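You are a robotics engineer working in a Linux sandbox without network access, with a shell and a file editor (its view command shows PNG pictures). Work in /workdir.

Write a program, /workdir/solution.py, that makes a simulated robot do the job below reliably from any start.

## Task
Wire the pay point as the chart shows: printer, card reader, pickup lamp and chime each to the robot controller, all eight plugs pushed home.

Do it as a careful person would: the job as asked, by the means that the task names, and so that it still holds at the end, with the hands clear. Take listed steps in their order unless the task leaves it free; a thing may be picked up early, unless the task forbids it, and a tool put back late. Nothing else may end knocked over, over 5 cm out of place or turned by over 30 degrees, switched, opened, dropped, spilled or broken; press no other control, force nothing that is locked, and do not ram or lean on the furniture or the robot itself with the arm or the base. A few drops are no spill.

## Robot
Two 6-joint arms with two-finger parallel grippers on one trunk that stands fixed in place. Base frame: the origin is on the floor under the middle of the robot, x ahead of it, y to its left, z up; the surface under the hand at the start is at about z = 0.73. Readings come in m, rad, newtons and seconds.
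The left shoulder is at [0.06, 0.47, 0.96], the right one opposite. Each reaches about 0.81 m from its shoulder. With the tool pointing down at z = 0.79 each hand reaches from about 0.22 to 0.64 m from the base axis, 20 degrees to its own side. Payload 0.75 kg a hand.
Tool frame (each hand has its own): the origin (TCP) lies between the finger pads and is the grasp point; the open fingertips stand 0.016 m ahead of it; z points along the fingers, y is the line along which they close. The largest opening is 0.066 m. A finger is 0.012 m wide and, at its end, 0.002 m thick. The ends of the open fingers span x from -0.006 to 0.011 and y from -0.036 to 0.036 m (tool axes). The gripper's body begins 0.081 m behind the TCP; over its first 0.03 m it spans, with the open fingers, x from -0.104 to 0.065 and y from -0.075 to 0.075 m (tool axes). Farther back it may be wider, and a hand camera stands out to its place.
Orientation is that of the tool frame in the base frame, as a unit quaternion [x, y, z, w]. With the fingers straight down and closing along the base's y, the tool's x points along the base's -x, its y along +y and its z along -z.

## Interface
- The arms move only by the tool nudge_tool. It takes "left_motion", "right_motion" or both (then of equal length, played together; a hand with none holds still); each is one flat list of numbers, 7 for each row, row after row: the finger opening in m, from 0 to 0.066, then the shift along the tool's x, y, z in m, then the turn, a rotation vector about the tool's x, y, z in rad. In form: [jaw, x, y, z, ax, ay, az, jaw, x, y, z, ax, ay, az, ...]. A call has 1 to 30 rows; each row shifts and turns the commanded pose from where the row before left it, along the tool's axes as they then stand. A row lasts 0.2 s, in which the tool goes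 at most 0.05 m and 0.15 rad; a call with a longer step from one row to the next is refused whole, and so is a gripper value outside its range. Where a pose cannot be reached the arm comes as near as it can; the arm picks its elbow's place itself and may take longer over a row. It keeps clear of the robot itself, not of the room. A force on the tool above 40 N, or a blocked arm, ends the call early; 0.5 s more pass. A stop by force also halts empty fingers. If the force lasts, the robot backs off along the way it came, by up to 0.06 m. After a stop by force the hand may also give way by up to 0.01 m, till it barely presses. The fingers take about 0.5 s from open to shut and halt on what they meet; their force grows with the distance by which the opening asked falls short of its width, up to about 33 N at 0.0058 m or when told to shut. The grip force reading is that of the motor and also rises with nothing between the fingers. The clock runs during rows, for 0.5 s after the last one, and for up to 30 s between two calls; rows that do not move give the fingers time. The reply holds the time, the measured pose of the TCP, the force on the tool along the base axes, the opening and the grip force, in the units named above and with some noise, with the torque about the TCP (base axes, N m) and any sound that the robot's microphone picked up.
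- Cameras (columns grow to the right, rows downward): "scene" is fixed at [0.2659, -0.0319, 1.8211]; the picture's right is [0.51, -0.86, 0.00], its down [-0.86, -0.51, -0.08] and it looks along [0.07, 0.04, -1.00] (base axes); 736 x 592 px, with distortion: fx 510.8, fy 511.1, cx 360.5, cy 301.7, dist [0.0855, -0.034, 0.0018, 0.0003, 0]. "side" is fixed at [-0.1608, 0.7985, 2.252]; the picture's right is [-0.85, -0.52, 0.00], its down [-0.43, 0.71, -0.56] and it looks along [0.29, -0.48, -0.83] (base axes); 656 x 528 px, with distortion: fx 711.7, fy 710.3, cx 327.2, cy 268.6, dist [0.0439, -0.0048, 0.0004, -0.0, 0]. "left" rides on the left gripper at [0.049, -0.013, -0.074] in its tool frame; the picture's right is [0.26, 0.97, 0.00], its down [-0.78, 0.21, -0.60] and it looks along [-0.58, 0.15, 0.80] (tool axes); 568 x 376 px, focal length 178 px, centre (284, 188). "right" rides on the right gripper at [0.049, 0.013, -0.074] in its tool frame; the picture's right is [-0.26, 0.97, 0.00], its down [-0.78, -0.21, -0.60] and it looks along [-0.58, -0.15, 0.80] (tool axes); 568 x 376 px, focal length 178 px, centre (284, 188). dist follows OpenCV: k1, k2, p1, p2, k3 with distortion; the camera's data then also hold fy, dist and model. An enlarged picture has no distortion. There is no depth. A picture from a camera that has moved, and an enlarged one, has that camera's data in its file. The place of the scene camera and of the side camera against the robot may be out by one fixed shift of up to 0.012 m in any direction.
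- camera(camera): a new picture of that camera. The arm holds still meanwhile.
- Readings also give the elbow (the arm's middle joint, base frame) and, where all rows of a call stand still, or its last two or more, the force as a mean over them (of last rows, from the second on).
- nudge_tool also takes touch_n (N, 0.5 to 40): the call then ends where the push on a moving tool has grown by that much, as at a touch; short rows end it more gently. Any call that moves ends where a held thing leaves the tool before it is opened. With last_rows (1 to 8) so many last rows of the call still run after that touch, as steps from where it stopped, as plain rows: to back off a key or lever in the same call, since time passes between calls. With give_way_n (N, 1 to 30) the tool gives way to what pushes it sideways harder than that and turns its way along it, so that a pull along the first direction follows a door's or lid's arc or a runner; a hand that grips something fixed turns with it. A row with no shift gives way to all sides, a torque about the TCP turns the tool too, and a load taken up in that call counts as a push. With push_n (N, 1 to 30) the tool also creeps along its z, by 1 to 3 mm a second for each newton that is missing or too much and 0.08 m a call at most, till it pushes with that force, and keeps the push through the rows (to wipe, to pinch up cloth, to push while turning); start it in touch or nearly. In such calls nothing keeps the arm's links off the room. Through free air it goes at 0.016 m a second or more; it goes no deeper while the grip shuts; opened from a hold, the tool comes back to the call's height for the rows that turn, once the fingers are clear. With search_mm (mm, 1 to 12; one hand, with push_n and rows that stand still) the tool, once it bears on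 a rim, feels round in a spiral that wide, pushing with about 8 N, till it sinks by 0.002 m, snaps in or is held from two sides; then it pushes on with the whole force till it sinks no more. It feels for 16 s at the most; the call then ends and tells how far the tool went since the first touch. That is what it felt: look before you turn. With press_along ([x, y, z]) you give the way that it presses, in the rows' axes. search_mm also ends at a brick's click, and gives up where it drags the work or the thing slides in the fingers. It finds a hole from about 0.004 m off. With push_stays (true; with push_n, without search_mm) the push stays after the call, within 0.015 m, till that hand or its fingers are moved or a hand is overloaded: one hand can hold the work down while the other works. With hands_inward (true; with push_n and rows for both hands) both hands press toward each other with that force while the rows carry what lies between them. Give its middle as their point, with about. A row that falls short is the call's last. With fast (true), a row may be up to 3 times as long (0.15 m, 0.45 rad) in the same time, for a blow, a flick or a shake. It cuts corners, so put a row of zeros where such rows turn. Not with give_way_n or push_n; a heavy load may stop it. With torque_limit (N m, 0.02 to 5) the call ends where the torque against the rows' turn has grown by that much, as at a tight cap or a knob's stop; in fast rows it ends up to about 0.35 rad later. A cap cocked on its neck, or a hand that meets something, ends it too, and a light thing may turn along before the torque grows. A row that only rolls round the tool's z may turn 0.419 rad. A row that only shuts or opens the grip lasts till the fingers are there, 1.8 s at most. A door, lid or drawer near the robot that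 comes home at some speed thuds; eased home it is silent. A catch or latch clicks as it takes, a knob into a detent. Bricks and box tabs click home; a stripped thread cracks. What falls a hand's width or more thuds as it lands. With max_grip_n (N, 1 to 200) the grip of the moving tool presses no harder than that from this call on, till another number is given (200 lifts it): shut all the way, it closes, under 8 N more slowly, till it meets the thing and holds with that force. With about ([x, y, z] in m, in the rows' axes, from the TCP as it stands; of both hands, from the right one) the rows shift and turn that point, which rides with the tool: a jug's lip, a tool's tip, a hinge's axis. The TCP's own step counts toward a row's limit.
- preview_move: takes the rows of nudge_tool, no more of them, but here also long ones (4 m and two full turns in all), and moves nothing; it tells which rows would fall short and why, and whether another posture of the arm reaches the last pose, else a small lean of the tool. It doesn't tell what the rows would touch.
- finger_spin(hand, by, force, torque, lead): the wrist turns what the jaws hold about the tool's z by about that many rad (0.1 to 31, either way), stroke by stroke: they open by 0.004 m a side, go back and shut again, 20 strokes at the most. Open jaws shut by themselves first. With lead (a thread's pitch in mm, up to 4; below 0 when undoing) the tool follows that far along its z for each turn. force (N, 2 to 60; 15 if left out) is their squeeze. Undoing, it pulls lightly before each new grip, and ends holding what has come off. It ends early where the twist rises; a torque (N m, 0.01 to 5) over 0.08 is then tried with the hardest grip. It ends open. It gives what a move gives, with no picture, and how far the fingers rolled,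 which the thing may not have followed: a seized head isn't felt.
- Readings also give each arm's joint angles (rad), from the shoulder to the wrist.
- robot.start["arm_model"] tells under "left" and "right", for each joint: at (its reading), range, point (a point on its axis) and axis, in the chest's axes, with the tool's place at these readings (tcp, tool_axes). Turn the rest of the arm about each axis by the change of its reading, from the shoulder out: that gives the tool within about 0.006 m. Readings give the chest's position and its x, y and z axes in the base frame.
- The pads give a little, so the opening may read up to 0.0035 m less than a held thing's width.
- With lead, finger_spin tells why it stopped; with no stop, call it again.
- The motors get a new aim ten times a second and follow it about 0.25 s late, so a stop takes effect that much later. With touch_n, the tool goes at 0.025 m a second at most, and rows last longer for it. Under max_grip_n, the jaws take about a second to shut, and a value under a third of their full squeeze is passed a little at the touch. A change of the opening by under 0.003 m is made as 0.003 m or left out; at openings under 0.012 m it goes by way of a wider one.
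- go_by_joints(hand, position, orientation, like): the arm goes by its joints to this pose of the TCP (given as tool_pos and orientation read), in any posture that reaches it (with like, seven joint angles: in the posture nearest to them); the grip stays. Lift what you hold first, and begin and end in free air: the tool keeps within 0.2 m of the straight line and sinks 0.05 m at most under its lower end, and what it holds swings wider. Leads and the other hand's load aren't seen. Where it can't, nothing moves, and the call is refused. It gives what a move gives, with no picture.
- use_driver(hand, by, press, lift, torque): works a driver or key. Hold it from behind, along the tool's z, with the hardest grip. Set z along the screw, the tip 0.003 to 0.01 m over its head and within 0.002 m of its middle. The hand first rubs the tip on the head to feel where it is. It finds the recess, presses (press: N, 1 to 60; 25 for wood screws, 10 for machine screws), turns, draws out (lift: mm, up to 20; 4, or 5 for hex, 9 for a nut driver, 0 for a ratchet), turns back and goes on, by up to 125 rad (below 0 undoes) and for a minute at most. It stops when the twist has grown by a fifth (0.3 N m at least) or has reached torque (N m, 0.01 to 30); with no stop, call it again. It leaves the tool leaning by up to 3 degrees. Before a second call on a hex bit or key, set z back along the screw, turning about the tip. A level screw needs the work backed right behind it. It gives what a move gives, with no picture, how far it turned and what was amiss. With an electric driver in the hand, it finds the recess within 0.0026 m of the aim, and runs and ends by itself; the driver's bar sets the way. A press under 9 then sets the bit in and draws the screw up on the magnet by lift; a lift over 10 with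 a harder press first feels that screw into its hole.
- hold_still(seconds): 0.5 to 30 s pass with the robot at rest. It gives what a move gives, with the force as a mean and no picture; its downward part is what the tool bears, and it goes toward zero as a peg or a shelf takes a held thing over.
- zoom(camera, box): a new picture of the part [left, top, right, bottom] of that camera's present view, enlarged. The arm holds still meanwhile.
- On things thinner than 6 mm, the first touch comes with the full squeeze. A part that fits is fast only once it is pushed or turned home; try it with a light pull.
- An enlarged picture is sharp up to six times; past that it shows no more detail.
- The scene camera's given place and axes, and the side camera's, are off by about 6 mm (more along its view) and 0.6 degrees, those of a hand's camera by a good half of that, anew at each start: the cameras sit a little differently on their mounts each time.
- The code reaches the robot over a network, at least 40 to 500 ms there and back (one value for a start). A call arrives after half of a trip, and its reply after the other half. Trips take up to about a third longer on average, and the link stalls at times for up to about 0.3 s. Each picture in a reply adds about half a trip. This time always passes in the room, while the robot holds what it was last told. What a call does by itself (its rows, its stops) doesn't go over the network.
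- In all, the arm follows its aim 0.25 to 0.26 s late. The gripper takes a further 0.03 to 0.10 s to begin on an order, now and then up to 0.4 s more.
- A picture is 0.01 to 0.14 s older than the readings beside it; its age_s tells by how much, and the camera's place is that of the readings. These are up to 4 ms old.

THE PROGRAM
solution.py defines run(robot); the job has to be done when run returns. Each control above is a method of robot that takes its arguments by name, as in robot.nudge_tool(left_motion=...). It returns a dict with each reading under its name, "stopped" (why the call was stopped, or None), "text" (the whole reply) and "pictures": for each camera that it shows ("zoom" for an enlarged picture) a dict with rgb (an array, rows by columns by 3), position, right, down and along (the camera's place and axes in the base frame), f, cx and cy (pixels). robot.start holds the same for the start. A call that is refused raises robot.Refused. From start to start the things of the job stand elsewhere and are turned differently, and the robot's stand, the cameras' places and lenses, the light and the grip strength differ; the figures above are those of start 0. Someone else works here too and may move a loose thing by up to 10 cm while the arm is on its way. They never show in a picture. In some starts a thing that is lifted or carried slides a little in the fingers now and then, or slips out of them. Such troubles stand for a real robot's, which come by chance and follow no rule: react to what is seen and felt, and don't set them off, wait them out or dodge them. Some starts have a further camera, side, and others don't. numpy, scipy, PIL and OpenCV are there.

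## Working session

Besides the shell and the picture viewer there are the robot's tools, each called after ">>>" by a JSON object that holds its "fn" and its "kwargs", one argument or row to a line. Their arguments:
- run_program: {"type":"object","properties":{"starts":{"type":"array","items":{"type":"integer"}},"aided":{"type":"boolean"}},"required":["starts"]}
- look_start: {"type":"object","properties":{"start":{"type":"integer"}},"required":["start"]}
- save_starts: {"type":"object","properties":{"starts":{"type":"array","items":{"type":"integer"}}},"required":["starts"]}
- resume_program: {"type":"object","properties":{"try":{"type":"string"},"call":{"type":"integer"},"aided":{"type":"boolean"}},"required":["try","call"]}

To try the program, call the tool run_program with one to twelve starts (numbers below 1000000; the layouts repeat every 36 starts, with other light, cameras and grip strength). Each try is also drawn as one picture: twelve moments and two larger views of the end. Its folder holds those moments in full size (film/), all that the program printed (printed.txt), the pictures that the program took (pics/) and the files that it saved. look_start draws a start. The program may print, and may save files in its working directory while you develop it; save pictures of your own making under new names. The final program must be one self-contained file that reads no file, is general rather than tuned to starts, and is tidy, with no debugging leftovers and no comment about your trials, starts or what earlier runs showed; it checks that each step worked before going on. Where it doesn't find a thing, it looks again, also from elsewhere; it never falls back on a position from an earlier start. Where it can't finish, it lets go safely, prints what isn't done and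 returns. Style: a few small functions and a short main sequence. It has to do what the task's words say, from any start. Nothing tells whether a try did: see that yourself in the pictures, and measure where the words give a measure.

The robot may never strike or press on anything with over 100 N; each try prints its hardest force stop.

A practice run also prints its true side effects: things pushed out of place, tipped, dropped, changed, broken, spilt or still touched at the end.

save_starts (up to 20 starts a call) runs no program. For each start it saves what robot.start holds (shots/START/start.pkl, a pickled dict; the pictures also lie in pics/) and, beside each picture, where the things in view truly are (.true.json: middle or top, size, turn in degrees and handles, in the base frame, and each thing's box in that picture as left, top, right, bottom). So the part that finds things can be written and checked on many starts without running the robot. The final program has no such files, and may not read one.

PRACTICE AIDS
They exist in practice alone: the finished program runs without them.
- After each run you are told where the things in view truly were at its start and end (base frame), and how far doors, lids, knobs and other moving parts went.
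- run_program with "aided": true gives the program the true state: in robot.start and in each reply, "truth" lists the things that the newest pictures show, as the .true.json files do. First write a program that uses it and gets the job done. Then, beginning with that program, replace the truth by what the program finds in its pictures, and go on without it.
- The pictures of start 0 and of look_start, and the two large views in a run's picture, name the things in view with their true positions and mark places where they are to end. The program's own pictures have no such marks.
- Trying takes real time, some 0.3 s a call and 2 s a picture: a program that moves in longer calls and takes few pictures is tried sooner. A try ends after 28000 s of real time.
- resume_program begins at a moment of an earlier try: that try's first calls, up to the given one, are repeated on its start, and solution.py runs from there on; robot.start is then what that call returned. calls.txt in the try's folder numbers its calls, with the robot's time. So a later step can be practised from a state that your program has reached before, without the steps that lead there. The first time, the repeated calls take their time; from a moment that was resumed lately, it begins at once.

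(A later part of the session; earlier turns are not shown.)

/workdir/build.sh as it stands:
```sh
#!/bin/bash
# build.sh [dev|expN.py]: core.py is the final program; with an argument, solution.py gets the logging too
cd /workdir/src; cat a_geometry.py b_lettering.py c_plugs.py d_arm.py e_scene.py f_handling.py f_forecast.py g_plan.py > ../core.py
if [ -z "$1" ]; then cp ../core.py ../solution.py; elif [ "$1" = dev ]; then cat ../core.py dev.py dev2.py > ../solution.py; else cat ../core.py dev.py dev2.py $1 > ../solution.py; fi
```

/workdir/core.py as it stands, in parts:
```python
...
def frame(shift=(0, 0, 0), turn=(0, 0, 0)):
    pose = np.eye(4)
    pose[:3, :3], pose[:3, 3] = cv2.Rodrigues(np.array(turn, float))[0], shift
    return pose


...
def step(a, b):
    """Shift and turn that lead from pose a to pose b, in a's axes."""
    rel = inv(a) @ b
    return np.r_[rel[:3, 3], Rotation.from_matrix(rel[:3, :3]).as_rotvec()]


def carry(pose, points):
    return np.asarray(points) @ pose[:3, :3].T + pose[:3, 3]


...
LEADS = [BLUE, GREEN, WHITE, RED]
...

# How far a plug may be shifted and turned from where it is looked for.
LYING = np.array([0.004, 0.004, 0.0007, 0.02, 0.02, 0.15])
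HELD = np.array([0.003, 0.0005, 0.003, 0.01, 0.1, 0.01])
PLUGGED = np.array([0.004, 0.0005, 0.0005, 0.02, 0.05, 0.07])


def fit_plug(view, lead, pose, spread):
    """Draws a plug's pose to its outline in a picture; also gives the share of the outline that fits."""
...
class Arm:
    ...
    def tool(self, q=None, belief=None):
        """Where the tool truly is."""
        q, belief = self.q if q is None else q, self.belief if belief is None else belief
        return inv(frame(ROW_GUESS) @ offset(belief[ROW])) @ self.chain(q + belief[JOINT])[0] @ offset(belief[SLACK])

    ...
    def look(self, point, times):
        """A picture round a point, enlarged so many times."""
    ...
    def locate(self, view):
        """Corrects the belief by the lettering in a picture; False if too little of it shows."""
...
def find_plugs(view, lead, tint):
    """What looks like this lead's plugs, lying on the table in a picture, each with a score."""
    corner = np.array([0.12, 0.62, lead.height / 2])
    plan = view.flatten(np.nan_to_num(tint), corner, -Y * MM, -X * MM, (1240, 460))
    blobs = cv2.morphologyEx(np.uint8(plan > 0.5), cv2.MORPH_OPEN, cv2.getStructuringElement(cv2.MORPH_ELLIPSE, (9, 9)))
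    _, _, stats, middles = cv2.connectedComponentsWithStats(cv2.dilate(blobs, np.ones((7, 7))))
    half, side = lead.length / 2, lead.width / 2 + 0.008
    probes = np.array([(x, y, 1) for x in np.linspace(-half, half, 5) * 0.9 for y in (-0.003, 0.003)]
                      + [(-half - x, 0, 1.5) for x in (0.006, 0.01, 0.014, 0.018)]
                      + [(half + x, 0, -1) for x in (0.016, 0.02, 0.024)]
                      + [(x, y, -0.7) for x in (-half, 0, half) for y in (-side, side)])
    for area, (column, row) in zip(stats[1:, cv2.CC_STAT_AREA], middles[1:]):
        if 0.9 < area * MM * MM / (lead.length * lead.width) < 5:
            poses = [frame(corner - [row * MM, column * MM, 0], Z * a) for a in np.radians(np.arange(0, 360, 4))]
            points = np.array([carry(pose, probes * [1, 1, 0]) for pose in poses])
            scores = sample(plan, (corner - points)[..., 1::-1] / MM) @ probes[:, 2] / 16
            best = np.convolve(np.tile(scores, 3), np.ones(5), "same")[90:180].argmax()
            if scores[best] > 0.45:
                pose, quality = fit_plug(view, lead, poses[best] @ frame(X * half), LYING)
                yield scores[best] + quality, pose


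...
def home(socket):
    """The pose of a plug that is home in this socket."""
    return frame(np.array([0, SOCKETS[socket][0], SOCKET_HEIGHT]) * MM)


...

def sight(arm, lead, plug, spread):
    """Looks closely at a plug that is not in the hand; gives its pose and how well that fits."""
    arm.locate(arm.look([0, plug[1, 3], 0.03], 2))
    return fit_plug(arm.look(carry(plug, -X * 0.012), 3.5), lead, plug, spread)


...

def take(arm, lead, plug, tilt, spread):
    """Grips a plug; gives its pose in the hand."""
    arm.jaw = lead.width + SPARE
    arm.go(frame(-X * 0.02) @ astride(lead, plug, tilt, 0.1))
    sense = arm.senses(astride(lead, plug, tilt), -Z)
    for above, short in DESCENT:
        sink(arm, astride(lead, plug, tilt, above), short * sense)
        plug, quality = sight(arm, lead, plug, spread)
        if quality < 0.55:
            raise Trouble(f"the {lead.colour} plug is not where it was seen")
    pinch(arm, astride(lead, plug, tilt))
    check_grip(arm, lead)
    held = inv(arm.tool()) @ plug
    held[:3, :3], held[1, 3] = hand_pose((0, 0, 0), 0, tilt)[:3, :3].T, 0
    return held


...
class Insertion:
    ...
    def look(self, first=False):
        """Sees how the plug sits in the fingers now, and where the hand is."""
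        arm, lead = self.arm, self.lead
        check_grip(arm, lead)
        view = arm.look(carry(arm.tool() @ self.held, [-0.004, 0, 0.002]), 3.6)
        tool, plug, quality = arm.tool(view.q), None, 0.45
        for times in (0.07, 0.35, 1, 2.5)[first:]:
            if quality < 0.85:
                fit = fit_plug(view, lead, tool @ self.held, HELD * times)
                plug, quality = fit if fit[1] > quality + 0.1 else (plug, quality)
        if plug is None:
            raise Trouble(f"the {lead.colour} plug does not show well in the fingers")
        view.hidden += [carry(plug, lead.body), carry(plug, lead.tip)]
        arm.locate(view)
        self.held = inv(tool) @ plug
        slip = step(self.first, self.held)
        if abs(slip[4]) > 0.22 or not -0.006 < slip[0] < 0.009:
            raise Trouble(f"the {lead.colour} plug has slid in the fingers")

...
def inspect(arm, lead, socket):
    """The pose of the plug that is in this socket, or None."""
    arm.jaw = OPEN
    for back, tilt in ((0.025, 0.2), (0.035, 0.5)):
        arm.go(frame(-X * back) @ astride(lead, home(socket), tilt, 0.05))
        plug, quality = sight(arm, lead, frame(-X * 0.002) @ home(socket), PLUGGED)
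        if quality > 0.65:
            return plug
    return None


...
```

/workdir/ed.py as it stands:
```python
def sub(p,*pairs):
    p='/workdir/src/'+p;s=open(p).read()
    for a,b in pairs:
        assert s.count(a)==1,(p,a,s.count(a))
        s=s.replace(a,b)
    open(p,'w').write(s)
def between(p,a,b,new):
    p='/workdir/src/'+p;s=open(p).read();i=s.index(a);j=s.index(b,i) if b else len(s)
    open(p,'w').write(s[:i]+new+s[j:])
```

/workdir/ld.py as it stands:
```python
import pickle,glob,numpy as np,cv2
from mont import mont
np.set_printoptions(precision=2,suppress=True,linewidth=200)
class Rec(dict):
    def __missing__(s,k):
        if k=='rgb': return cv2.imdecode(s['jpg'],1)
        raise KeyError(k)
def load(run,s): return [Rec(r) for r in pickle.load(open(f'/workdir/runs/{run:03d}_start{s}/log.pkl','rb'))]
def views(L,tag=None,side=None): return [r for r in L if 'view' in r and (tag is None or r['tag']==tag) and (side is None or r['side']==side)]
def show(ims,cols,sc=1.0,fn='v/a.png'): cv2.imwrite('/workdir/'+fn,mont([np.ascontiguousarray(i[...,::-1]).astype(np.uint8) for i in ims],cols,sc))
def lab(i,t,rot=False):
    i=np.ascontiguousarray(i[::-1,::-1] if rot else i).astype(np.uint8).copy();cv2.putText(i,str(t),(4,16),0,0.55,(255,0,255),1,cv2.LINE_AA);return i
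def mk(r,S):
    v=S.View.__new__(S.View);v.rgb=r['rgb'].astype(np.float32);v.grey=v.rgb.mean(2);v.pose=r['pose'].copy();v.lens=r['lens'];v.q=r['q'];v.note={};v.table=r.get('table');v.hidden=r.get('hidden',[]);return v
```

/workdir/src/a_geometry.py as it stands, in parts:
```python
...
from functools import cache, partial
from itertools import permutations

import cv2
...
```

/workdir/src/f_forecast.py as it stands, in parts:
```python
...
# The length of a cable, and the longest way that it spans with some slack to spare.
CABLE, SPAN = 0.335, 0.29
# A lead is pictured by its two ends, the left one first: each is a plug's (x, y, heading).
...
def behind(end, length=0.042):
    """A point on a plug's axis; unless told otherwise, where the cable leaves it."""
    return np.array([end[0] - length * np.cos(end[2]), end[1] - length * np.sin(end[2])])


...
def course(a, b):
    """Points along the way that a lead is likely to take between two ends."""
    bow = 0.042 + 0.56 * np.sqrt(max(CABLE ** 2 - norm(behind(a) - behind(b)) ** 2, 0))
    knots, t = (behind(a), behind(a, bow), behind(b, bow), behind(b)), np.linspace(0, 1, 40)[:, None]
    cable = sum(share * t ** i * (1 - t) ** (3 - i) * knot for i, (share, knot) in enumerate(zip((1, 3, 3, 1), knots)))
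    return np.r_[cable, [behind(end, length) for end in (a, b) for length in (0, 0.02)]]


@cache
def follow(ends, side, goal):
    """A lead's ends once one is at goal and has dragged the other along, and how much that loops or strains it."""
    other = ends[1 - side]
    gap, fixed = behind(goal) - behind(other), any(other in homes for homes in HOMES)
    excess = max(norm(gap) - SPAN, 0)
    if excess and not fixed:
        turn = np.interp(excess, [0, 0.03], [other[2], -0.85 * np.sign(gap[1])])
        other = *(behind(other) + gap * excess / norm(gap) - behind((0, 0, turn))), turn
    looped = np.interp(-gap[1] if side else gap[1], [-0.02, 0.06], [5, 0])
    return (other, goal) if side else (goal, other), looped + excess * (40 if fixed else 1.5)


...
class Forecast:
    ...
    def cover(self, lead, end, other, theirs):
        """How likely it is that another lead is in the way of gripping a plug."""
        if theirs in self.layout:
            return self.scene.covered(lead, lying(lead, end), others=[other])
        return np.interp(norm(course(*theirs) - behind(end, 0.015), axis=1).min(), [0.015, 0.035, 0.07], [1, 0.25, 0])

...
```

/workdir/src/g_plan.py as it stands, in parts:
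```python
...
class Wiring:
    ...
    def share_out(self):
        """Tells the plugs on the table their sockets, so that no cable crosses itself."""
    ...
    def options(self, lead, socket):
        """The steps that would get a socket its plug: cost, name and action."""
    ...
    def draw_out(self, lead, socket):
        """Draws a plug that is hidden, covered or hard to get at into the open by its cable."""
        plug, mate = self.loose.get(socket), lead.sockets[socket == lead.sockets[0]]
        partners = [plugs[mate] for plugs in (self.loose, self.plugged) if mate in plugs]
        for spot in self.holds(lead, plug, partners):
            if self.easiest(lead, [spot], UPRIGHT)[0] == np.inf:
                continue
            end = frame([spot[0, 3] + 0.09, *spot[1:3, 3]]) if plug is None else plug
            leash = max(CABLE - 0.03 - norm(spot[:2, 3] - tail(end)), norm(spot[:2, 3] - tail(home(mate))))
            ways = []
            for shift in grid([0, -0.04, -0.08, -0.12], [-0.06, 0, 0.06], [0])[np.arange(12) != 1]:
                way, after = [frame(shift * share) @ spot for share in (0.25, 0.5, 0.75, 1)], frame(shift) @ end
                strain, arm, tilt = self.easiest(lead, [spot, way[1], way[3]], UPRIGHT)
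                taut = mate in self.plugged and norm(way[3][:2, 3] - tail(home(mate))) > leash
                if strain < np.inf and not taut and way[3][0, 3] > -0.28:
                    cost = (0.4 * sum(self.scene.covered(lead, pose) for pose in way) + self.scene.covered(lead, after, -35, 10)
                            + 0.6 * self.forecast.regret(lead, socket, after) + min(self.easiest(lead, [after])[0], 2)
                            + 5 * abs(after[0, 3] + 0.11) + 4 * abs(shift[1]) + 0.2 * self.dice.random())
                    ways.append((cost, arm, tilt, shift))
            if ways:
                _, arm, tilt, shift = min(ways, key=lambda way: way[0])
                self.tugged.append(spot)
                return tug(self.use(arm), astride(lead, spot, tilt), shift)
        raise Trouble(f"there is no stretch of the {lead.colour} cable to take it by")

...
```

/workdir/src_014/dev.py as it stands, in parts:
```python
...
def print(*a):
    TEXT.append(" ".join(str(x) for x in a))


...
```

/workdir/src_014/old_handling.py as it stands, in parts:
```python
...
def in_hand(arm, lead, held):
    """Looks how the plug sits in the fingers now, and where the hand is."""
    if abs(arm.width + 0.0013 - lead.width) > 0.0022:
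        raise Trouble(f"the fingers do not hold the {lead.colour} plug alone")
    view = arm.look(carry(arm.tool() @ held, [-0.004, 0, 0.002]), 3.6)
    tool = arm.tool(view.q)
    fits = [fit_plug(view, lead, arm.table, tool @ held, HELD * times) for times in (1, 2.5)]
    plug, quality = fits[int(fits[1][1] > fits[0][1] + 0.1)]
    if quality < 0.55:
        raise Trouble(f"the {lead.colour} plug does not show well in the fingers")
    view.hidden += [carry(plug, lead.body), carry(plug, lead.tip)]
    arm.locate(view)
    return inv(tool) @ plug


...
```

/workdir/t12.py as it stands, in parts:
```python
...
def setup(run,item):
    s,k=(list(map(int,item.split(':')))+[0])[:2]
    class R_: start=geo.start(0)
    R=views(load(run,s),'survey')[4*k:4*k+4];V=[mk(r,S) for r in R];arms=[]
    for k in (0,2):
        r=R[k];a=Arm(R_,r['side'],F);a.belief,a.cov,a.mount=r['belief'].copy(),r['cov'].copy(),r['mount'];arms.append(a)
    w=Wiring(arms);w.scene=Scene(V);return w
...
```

View /workdir/v/a.png

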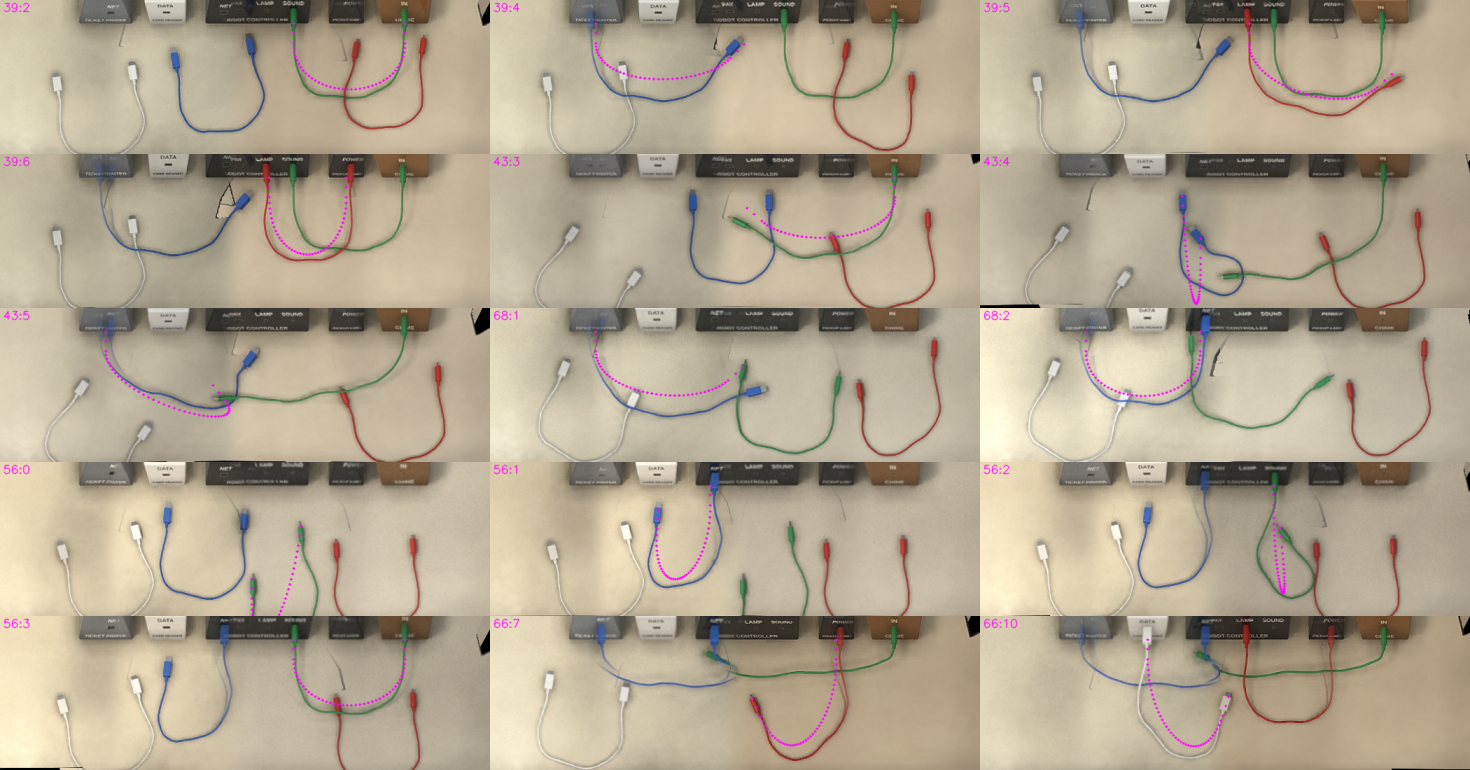

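```bash
cd /workdir && python - <<'E'
from ed import *
between('f_forecast.py','    bow = 0.042 + 0.56','@cache\ndef follow','''    t = np.linspace(0, 1, 40)[:, None]
    for bow in np.arange(0.06, 0.22, 0.01):
        knots = behind(a), behind(a, 0.6 * bow + 0.017), behind(a, bow), behind(b, bow), behind(b, 0.6 * bow + 0.017), behind(b)
        cable = sum(comb(5, i) * t ** i * (1 - t) ** (5 - i) * knot for i, knot in enumerate(knots))
        if norm(np.diff(cable, axis=0), axis=1).sum() > CABLE:
            break
    return np.r_[cable, [behind(end, length) for end in (a, b) for length in (0, 0.02)]]


''')
sub('a_geometry.py',("from itertools import permutations","from itertools import permutations\nfrom math import comb"))
E
./build.sh dev; python t17.py 14 39:2,39:4,39:5,39:6,43:3,68:1,68:2,56:1,56:3,66:7,66:10,66:2 && echo ok
```

```text
ok
```

View /workdir/v/a.png

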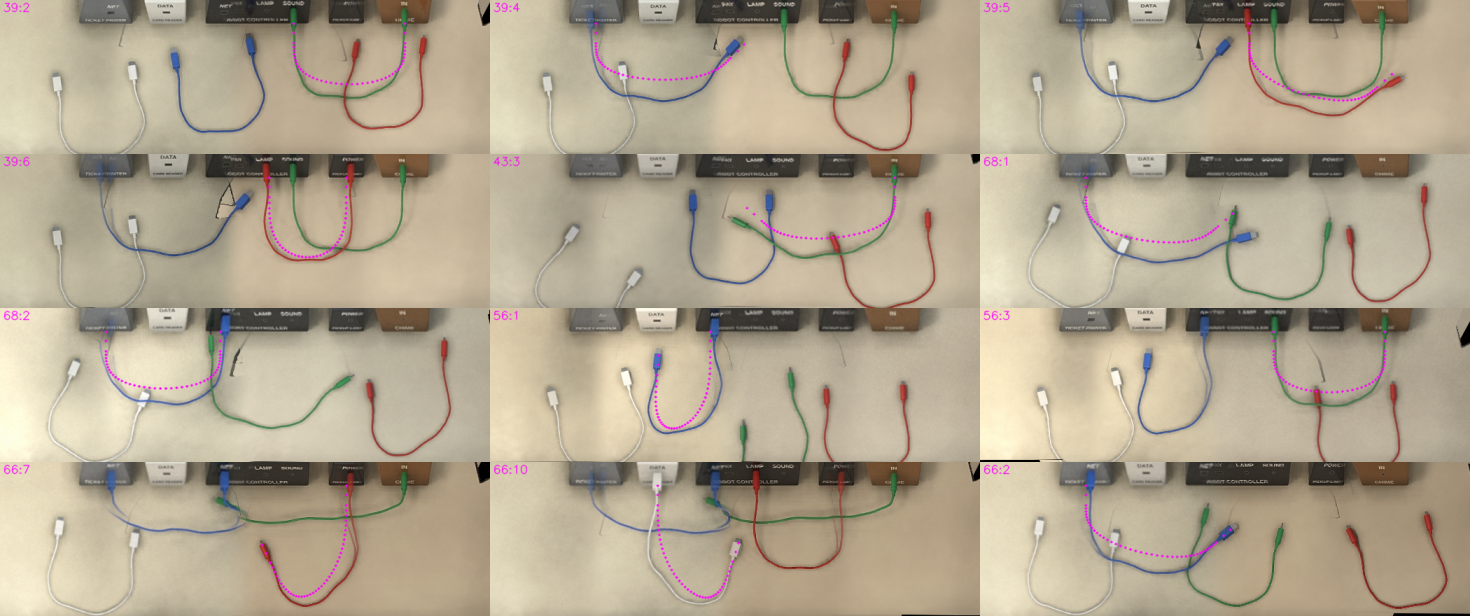

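```bash
cd /workdir && python - <<'E'
from ed import *
between('f_forecast.py','    t = np.linspace(0, 1, 40)','@cache\ndef follow','''    bow, t = 0.58 * np.sqrt(max(CABLE ** 2 - norm(behind(a) - behind(b)) ** 2, 0)), np.linspace(0, 1, 40)[:, None]
    knots = behind(a), behind((*behind(a), a[2] / 2), bow), behind((*behind(b), b[2] / 2), bow), behind(b)
    cable = sum(share * t ** i * (1 - t) ** (3 - i) * knot for i, (share, knot) in enumerate(zip((1, 3, 3, 1), knots)))
    return np.r_[cable, [behind(end, length) for end in (a, b) for length in (0, 0.02)]]


''')
sub('a_geometry.py',("\nfrom math import comb",""))
sub('f_forecast.py',("CABLE, SPAN = 0.335, 0.29","CABLE, SPAN = 0.36, 0.29"),("[0.015, 0.035, 0.07], [1, 0.25, 0]","[0.018, 0.04, 0.07], [1, 0.2, 0]"))
sub('g_plan.py',("CABLE - 0.03 - norm","CABLE - 0.05 - norm"))
E
./build.sh dev; python - <<'E'
import sys; sys.argv=['x']
from t12 import *
import cProfile,pstats
w=setup(14,'68')
pr=cProfile.Profile();pr.enable()
w.share_out();O=[(c,n,s,a) for l in LEADS for s in l.sockets for c,n,a in w.options(l,s)]
pr.disable();pstats.Stats(pr).sort_stats('cumtime').print_stats(16)
E
```

```text
         11023602 function calls (10401597 primitive calls) in 14.654 seconds

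   Ordered by: cumulative time
   List reduced from 208 to 16 due to restriction <16>

   ncalls  tottime  percall  cumtime  percall filename:lineno(function)
       30    0.001    0.000   14.557    0.485 /workdir/core.py:1137(options)
101778/1537    0.081    0.000   13.347    0.009 {built-in method builtins.min}
        7    0.005    0.001   12.547    1.792 /workdir/core.py:1125(parking)
     1233    0.007    0.000    9.703    0.008 {built-in method builtins.sum}
       79    0.000    0.000    9.683    0.123 /workdir/core.py:1103(easiest)
     1630    0.005    0.000    9.675    0.006 /workdir/core.py:1106(<genexpr>)
     1000    0.019    0.000    9.670    0.010 /workdir/core.py:1090(strain)
      984    0.021    0.000    7.990    0.008 /workdir/core.py:445(joints)
      984    0.305    0.000    7.745    0.008 /workdir/core.py:425(unchain)
       26    0.000    0.000    5.203    0.200 /workdir/core.py:1120(detour)
       78    0.000    0.000    5.202    0.067 /workdir/core.py:1122(<genexpr>)
    22762    1.192    0.000    4.507    0.000 /workdir/core.py:414(chain)
      256    0.002    0.000    3.707    0.014 /workdir/core.py:1021(regret)
212805/264    1.430    0.000    3.702    0.014 /workdir/core.py:999(move)
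49598/253    0.037    0.000    3.665    0.014 /workdir/core.py:1016(rest)
262147/2277    0.173    0.000    3.663    0.002 /workdir/core.py:1018(<genexpr>)
```

```bash
cd /workdir && grep -n -A22 "===== plug_in n562" runs/014_start63/log.txt | cut -c1-150 | grep -v locate; grep -B6 "not where it was seen" runs/014_start{63,52,37}/log.txt | grep -E "fit|not where" | cut -c1-130 | head -30; cat t8.py
```

```text
359:===== plug_in n562 t1058 left blue (-74 57 -39) controller NET tilt 22 q [ 0.8   0.94  1.06 -0.37  0.88  0.96]
361-   fit 566 blue 0.68 [ -0.    0.   -0.2 -55.   67.   29.3]
363-   fit 569 blue 0.96 [ -1.1  -0.1  -0.1 -23.  161.3  21.5]
364-  pinched n573 miss [ 0.32  0.85 -0.77] w 13.8 grip 32.7
365-   fit 577 blue 0.59 [ -1.1   0.4   0.4  -0.3 202.4   1.8]
366-   fit 577 blue 0.94 [ -2.    0.2   0.7   5.9 269.9   9.2]
368-Starting over with this step: the blue plug has slid in the fingers.
373-SURVEY n592 b:(-79 65 -30) g: w: r:
374-===== plug_in n592 t1109 left blue (-79 65 -30) controller NET tilt 22 q [ 0.8   0.94  1.06 -0.37  0.88  0.96]
376-   fit 596 blue 1.00 [ -2.6   0.9   0.7 -54.9 190.5 -72.3]
378-   fit 599 blue 1.00 [-0.4 -0.1  0.3  2.7 17.9  8.8]
379-  pinched n602 miss [-1.67  2.06 -3.52] w 14.0 grip 32.3
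380-   fit 606 blue 0.41 [-0.3  0.  -0.4 -0.7 26.2  0.2]
381-   fit 606 blue 0.90 [  0.3  -0.   -1.7  -3.8 280.6  -9.6]
runs/014_start63/log.txt-   fit 347 blue 0.36 [  2.6   0.3  -0.3 -41.8 -23.5 -56.9]
runs/014_start63/log.txt:Starting over with this step: the blue plug is not where it was seen.
runs/014_start52/log.txt-   fit 573 white 0.48 [ 11.4  -2.6  -1.7   5.1 -23.6  -2.6]
runs/014_start52/log.txt:Starting over with this step: the white plug is not where it was seen.
runs/014_start52/log.txt-   fit 589 white 0.45 [ 10.6  -3.3  -1.1  26.8 -21.2 -10.1]
runs/014_start52/log.txt:Starting over with this step: the white plug is not where it was seen.
runs/014_start52/log.txt-   fit 630 white 0.69 [  8.4  -3.5  -4.7 -19.9 -62.  -29.4]
runs/014_start52/log.txt-   fit 633 white 0.52 [ 2.7  0.   1.3 18.4  3.1 10.2]
runs/014_start52/log.txt:Starting over with this step: the white plug is not where it was seen.
runs/014_start52/log.txt-   fit 672 white 0.96 [-0.4  0.2  1.5 18.5 17.   3.7]
runs/014_start52/log.txt-   fit 679 white 0.40 [ 10.7  -2.3  -2.1  32.7 -16.8  -8.2]
runs/014_start52/log.txt:Starting over with this step: the white plug is not where it was seen.
# t8.py run start first last [cols] : hand pictures with the fitted plugs
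from ld import *
import core as S,sys
from core import *
run,s,a,b=map(int,sys.argv[1:5]);cols=int(sys.argv[5]) if len(sys.argv)>5 else 3
only=len(sys.argv)>6
L=load(run,s);ims=[]
for r in views(L):
    if not a<=r['view']<=b or (only and 'fits' not in r): continue
    v=mk(r,S);i=r['rgb'].copy()
    for c,p0,sp,P,q in r.get('fits',[]):
        lead=[l for l in LEADS if l.colour==c][0]
        for part in(lead.body,lead.tip):
            for u in v.project(carry(P,outline(v,part,P,40)[0])):
                if abs(u).max()<2000: cv2.circle(i,tuple((u*16).round().astype(int).tolist()),12,(255,0,255),-1,cv2.LINE_AA,4)
    ims.append(lab(i,(r['view'],r['side'],r['tag'],[round(f[4],2) for f in r.get('fits',[])][:4]),1))
show(ims[:cols*4],cols,min(1,1500/568/cols))
```

```bash
cd /workdir && python t8.py 14 63 566 606 4 1 && cp v/a.png v/b.png && python t8.py 14 52 573 679 4 1 && python - <<'E'
import cv2,numpy as np
a,b=cv2.imread('v/b.png'),cv2.imread('v/a.png');print(a.shape,b.shape)
cv2.imwrite('v/a.png',np.r_[a[:500],b[:500]])
E
```

```text
(745, 1500, 3) (993, 1500, 3)
```

View /workdir/v/a.png

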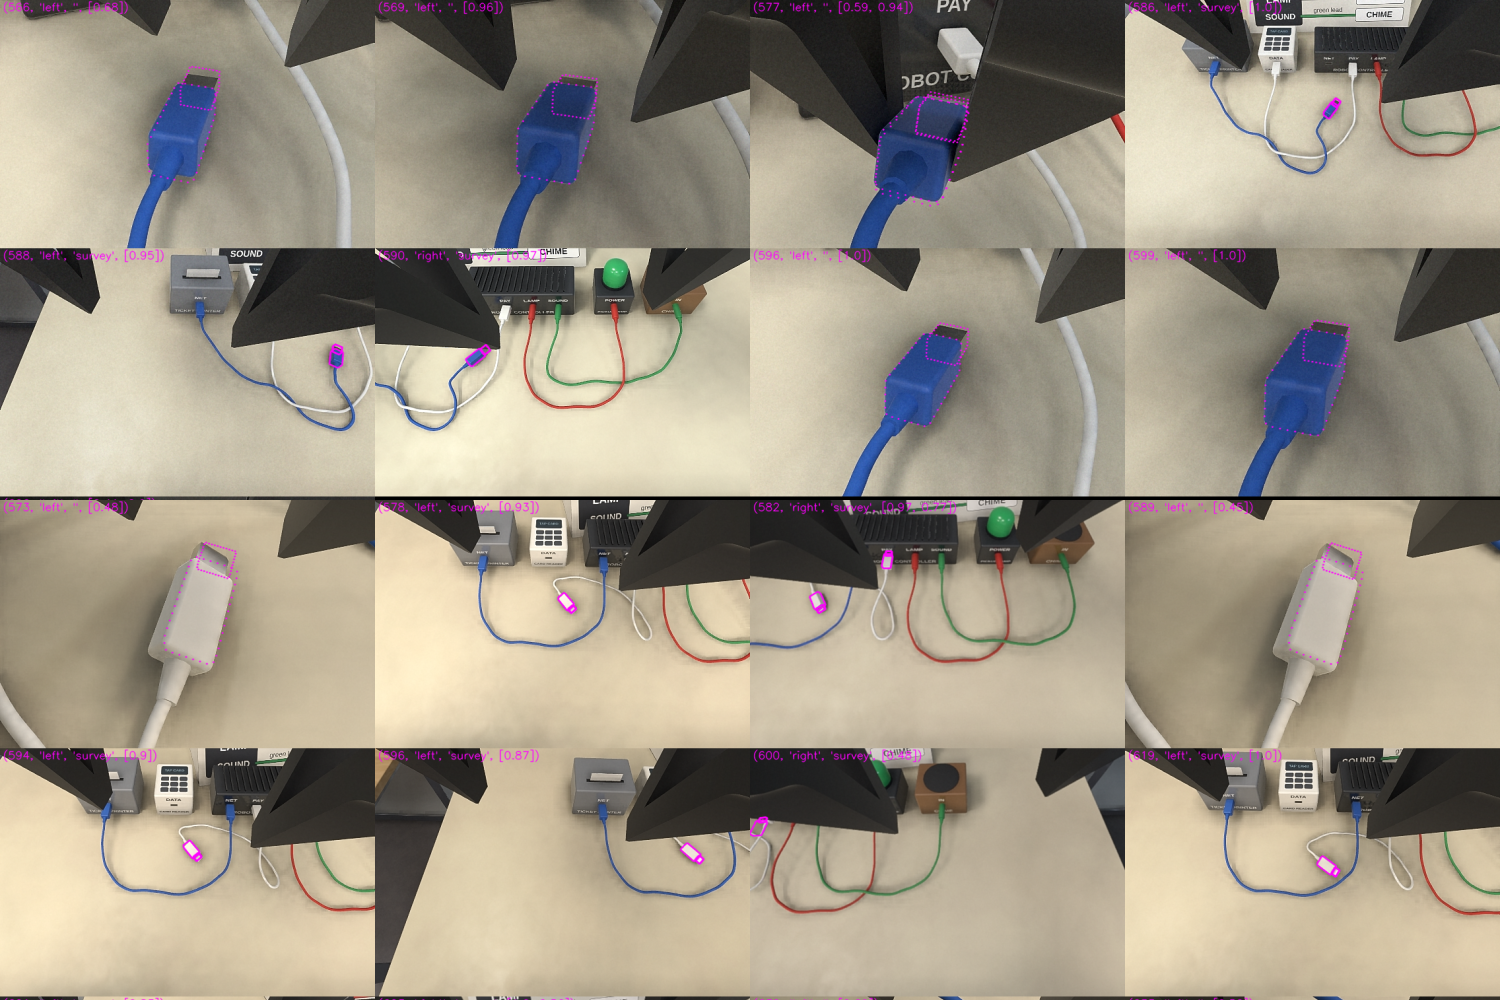

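```bash
cd /workdir && python - <<'E'
from ed import *
sub('c_plugs.py',('''# How far a plug may be shifted and turned from where it is looked for.
LYING = np.array([0.004, 0.004, 0.0007, 0.02, 0.02, 0.15])
HELD = np.array([0.003, 0.0005, 0.003, 0.01, 0.1, 0.01])
PLUGGED = np.array([0.004, 0.0005, 0.0005, 0.02, 0.05, 0.07])
''','''# How far a plug may be shifted and turned from where it is looked for, the likeliest case first.
LYING = np.array([[0.004, 0.004, 0.0007, 0.02, 0.02, 0.15], [0.005, 0.005, 0.002, 0.3, 0.12, 0.15]])
HELD = np.outer([0.07, 0.35, 1, 2.5], [0.003, 0.0005, 0.003, 0.01, 0.1, 0.01])
PLUGGED = np.array([[0.004, 0.0005, 0.0005, 0.02, 0.05, 0.07]])
'''))
open('/workdir/src/c_plugs.py','a').write('''

def best_fit(view, lead, pose, spreads, least=0.55):
    """The plug's pose, or None; a wider spread is tried while the fit is poor, and has to fit clearly better."""
    plug, quality = None, least - 0.1
    for spread in spreads:
        if quality < 0.85:
            fit = fit_plug(view, lead, pose, spread)
            plug, quality = fit if fit[1] > quality + 0.1 else (plug, quality)
    return plug
''')
sub('e_scene.py',("frame(X * half), LYING)","frame(X * half), LYING[0])"))
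sub('f_handling.py',('''def sight(arm, lead, plug, spread):
    """Looks closely at a plug that is not in the hand; gives its pose and how well that fits."""
    arm.locate(arm.look([0, plug[1, 3], 0.03], 2))
    return fit_plug(arm.look(carry(plug, -X * 0.012), 3.5), lead, plug, spread)
''','''def sight(arm, lead, plug, spreads, least=0.55):
    """Looks closely at a plug that is not in the hand; gives its pose, or None."""
    arm.locate(arm.look([0, plug[1, 3], 0.03], 2))
    return best_fit(arm.look(carry(plug, -X * 0.012), 3.5), lead, plug, spreads, least)
'''),
("def take(arm, lead, plug, tilt, spread):","def take(arm, lead, plug, tilt, spreads):"),
('''        plug, quality = sight(arm, lead, plug, spread)
        if quality < 0.55:
''','''        plug = sight(arm, lead, plug, spreads)
        if plug is None:
'''),
('''        tool, plug, quality = arm.tool(view.q), None, 0.45
        for times in (0.07, 0.35, 1, 2.5)[first:]:
            if quality < 0.85:
                fit = fit_plug(view, lead, tool @ self.held, HELD * times)
                plug, quality = fit if fit[1] > quality + 0.1 else (plug, quality)
''','''        tool = arm.tool(view.q)
        plug = best_fit(view, lead, tool @ self.held, HELD[first:])
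'''),
("if abs(slip[4]) > 0.22 or not","if not -0.22 < slip[4] < 0.45 or not"),
('''        plug, quality = sight(arm, lead, frame(-X * 0.002) @ home(socket), PLUGGED)
        if quality > 0.65:
''','''        plug = sight(arm, lead, frame(-X * 0.002) @ home(socket), PLUGGED, 0.65)
        if plug is not None:
'''))
E
./build.sh dev; cat > t18.py <<'E'
# the wider fit on close looks at lying plugs that fitted poorly
from ld import *
import core as S,sys,glob
from core import *
ims=[];n=0
for s in (39,43,52,57,59,64,66,68,56,58,63,37):
    for r in views(load(14,s)):
        if r['tag']=='survey' or 'fits' not in r: continue
        c,p0,sp,P,q=r['fits'][0]
        if not np.allclose(sp,LYING[0]): continue
        n+=1
        if q>=0.85: continue
        lead=[l for l in LEADS if l.colour==c][0];v=mk(r,S)
        P2,q2=fit_plug(v,lead,p0,LYING[1])
        print(s,r['view'],c,'%.2f %.2f'%(q,q2),'*'*int(q2>max(q,.45)+.1),(carry(P2,-X*.019)-carry(P,-X*.019))*1000,step(P,P2)[3:])
print(n)
E
python t18.py | head -50
```

```text
39 182 blue 0.83 0.85  [ 0.31  0.17 -0.53] [-0.   -0.02 -0.  ]
39 336 blue 0.71 0.75  [ 0.01 -0.01 -0.01] [ 0. -0. -0.]
43 185 blue 0.84 0.92  [-0.57 -0.57  0.68] [-0.09 -0.01 -0.01]
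43 239 blue 0.71 0.79  [ 0.64 -0.19 -0.62] [ 0.02 -0.02 -0.  ]
52 134 blue 0.75 0.75  [ 0.74 -0.32 -0.76] [ 0.   -0.02 -0.01]
52 573 white 0.48 0.70 * [3.77 1.64 8.86] [-0.34  0.16  0.04]
52 589 white 0.45 0.60 * [-0.59 -1.32 -4.46] [-0.02 -0.07  0.  ]
52 630 white 0.69 0.53  [0.18 0.74 0.74] [-0.02 -0.13 -0.03]
52 633 white 0.52 0.56  [ 1.4   1.72 -1.13] [ 0.   -0.07  0.  ]
52 679 white 0.40 0.70 * [-0.5  -0.81 -2.04] [ 0.02 -0.01  0.01]
57 108 blue 0.75 0.79  [-0.4   0.47  0.56] [ 0.08 -0.01  0.01]
57 111 blue 0.78 0.80  [ 0.19 -0.12 -0.37] [ 0.01 -0.01  0.  ]
57 585 white 0.75 1.00 * [-0.39  0.55  1.57] [-0.03  0.07 -0.01]
59 289 blue 0.81 0.83  [ 0.16  0.18 -0.3 ] [ 0.   -0.01 -0.  ]
59 393 blue 0.72 0.72  [ 0.13 -0.23 -0.26] [ 0.01 -0.01 -0.  ]
64 79 blue 0.83 0.83  [ 0.56  0.32 -1.16] [-0.   -0.05 -0.01]
64 82 blue 0.80 0.83  [-0.77 -0.75  1.07] [-0.09  0.02 -0.01]
64 284 blue 0.73 0.78  [ 0.47 -0.3  -0.59] [ 0.   -0.02 -0.  ]
66 163 blue 0.82 0.92  [-0.17  0.15  0.24] [0.01 0.01 0.  ]
68 109 blue 0.66 0.60  [ 0.11 -0.18 -0.17] [ 0.02 -0.01  0.  ]
68 455 white 0.73 0.75  [-0.22  0.17  0.24] [ 0.01 -0.02 -0.  ]
56 65 blue 0.69 0.77  [ 1.27  0.28 -1.63] [ 0.   -0.05 -0.01]
56 321 blue 0.83 0.81  [ 0.1   0.03 -0.2 ] [ 0.   -0.01 -0.  ]
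58 33 blue 0.81 0.95 * [-0.62 -0.52  0.85] [-0.07  0.   -0.01]
63 318 blue 0.73 0.88 * [-0.   -1.03  2.15] [-0.24  0.01 -0.  ]
63 321 blue 0.72 0.90 * [-0.69 -1.32  2.  ] [-0.18  0.01  0.  ]
63 347 blue 0.36 0.90 * [-1.33 -4.15  5.24] [-0.34  0.12  0.07]
63 366 blue 0.74 0.75  [ 0.1   0.13 -0.18] [ 0.01 -0.01 -0.  ]
63 528 blue 0.82 0.82  [0.4  0.81 1.88] [0.02 0.06 0.01]
63 531 blue 0.80 0.82  [0.65 1.16 1.74] [0.02 0.04 0.01]
63 566 blue 0.68 0.99 * [-1.4   0.38  4.2 ] [-0.    0.19  0.03]
63 653 blue 0.68 1.00 * [-1.38  0.27  3.57] [-0.01  0.15  0.03]
63 701 blue 0.56 0.68 * [ 0.02 -0.04  2.41] [-0.02  0.18  0.  ]
63 704 blue 0.64 0.96 * [-1.42  0.33  3.65] [-0.01  0.16  0.02]
63 769 blue 0.84 0.81  [-0.34  0.02  0.75] [ 0.02  0.02 -0.  ]
63 772 blue 0.74 0.77  [-0.29 -0.01  0.54] [0.01 0.02 0.  ]
63 892 blue 0.77 0.76  [-0.7   0.07  1.04] [0.02 0.01 0.  ]
63 895 blue 0.81 0.81  [-0.19  0.01  0.36] [0.   0.01 0.  ]
63 942 blue 0.80 0.75  [-0.93 -0.09  1.8 ] [0.03 0.06 0.  ]
63 945 blue 0.84 0.82  [-0.31 -0.05  0.55] [0.   0.02 0.  ]
63 995 blue 0.77 0.75  [-0.28 -0.01  0.45] [0.01 0.01 0.  ]
63 1071 blue 0.79 0.77  [-0.45 -0.08  1.28] [0.02 0.06 0.  ]
63 1074 blue 0.74 0.79  [-0.76  0.01  1.31] [0.02 0.04 0.  ]
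63 1158 blue 0.79 0.76  [ 0.09  0.05 -0.15] [-0.   -0.01 -0.  ]
306
```

```bash
cd /workdir && python t12.py 14 63,58,37,56,66:2,68:1,57:3,43:2; python t12.py 13 0,5; python -m pyflakes core.py 2>/dev/null | head
```

```text
63 14.8s g>b r>g | gL wL bL(1.2) bR wR(0.5) rL(0.4) gR(0.4) rR | plug SOUND 0.00; plug DATA 0.00; move NET 0.10; move IN 0.42;      plug_in right (-70 -37 2) controller SOUND 22
58 15.2s g>b w>b | bR rR gR(0.3) gL wR rL(0.8) wL(0.1) bL(0.2) | move LAMP -0.30; plug NET 0.00; plug POWER 0.00; move IN 0.20;      relay right (-77 -139 -10) (-200 -116 0) 10
37 15.7s g>b | bR gR(0.2) rL(1.2) gL(1.0) wR(0.2) wL bL(0.6) rR(1.7) | move LAMP -2.62; move POWER -1.11; free LAMP -0.82; move IN -0.75;      relay right (-146 -152 13) (-200 -26 0) 10
56 13.0s g>b | rL(0.1) rR gR(0.8) gL(2.0) bR(0.2) wR(0.3) wL bL(2.0) | move LAMP -1.74; move IN -1.50; move PAY -1.11; move NETp -0.71;      relay right (-124 -169 3) (-165 -26 0) 10
66:2 13.9s b>g | bR rL(0.2) rR gR(0.9) gL(2.0) wR(0.2) wL bL(2.4) | move LAMP -2.32; move NETp -1.59; move PAY -1.36; move DATA -0.63;      relay right (-95 -240 25) (-200 -116 0) 10
68:1 12.8s g>b | gL wR(0.1) wL bL(2.1) bR(2.0) rL(0.4) rR gR(2.4) | move PAY -2.39; move LAMP -1.88; move IN -1.76; move NETp -1.59;      relay left (-133 237 -23) (-165 26 0) 10
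57:3 12.2s g>b r>b r>g | gL bL(0.2) bR wR(0.7) wL(2.0) rL(0.8) gR(0.4) rR(0.7) | move PAY -2.47; move DATA -1.34; move NETp -0.78; free PAY -0.67;      relay left (-39 244 -15) (-200 86 0) 10
43:2 17.3s g>b | gR(0.1) gL wR(0.1) wL bL(0.6) bR(2.0) rL(0.8) rR(1.9) | free LAMP -3.00; move PAY -1.49; move POWER -1.42; move DATA -1.13;      tug right (-141 -202 -160) [-0.12  0.06  0.  ]
0 15.7s r>g | bR wR(0.2) wL bL(2.4) rL(0.1) rR gL(0.3) gR(0.3) | move PAY -2.04; move NETp -1.63; move LAMP -0.46; free PAY -0.24;      relay left (-122 292 -38) (-165 86 0) 10
5 9.7s r>g w>b | bR gL wR(0.8) bL(0.4) wL(2.0) rL(0.5) gR(0.4) rR | move NETp -1.21; move DATA -1.10; move PAY -0.73; plug NET 0.00;      relay left (-94 172 -3) (-200 203 0) 10
```

```bash
cd /workdir && python - <<'E'
import json,cv2,numpy as np
j=json.load(open('start0/pics/000_scene.json'));im=cv2.imread('start0/pics/000_scene.png')
R=np.array([j[k] for k in('right','down','along')]);p=np.array(j['position'])
for x in (0.1,0.2,0.3):
    pts=np.array([[x,y,0.73] for y in np.linspace(-0.6,0.6,25)]);c=(pts-p)@R.T
    for u in c[:,:2]/c[:,2:]*j['f']+[j['cx'],j['cy']]: cv2.circle(im,tuple(u.round().astype(int).tolist()),1,(255,0,255),-1)
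cv2.imwrite('v/a.png',im)
E
```

```text
(no output)
```

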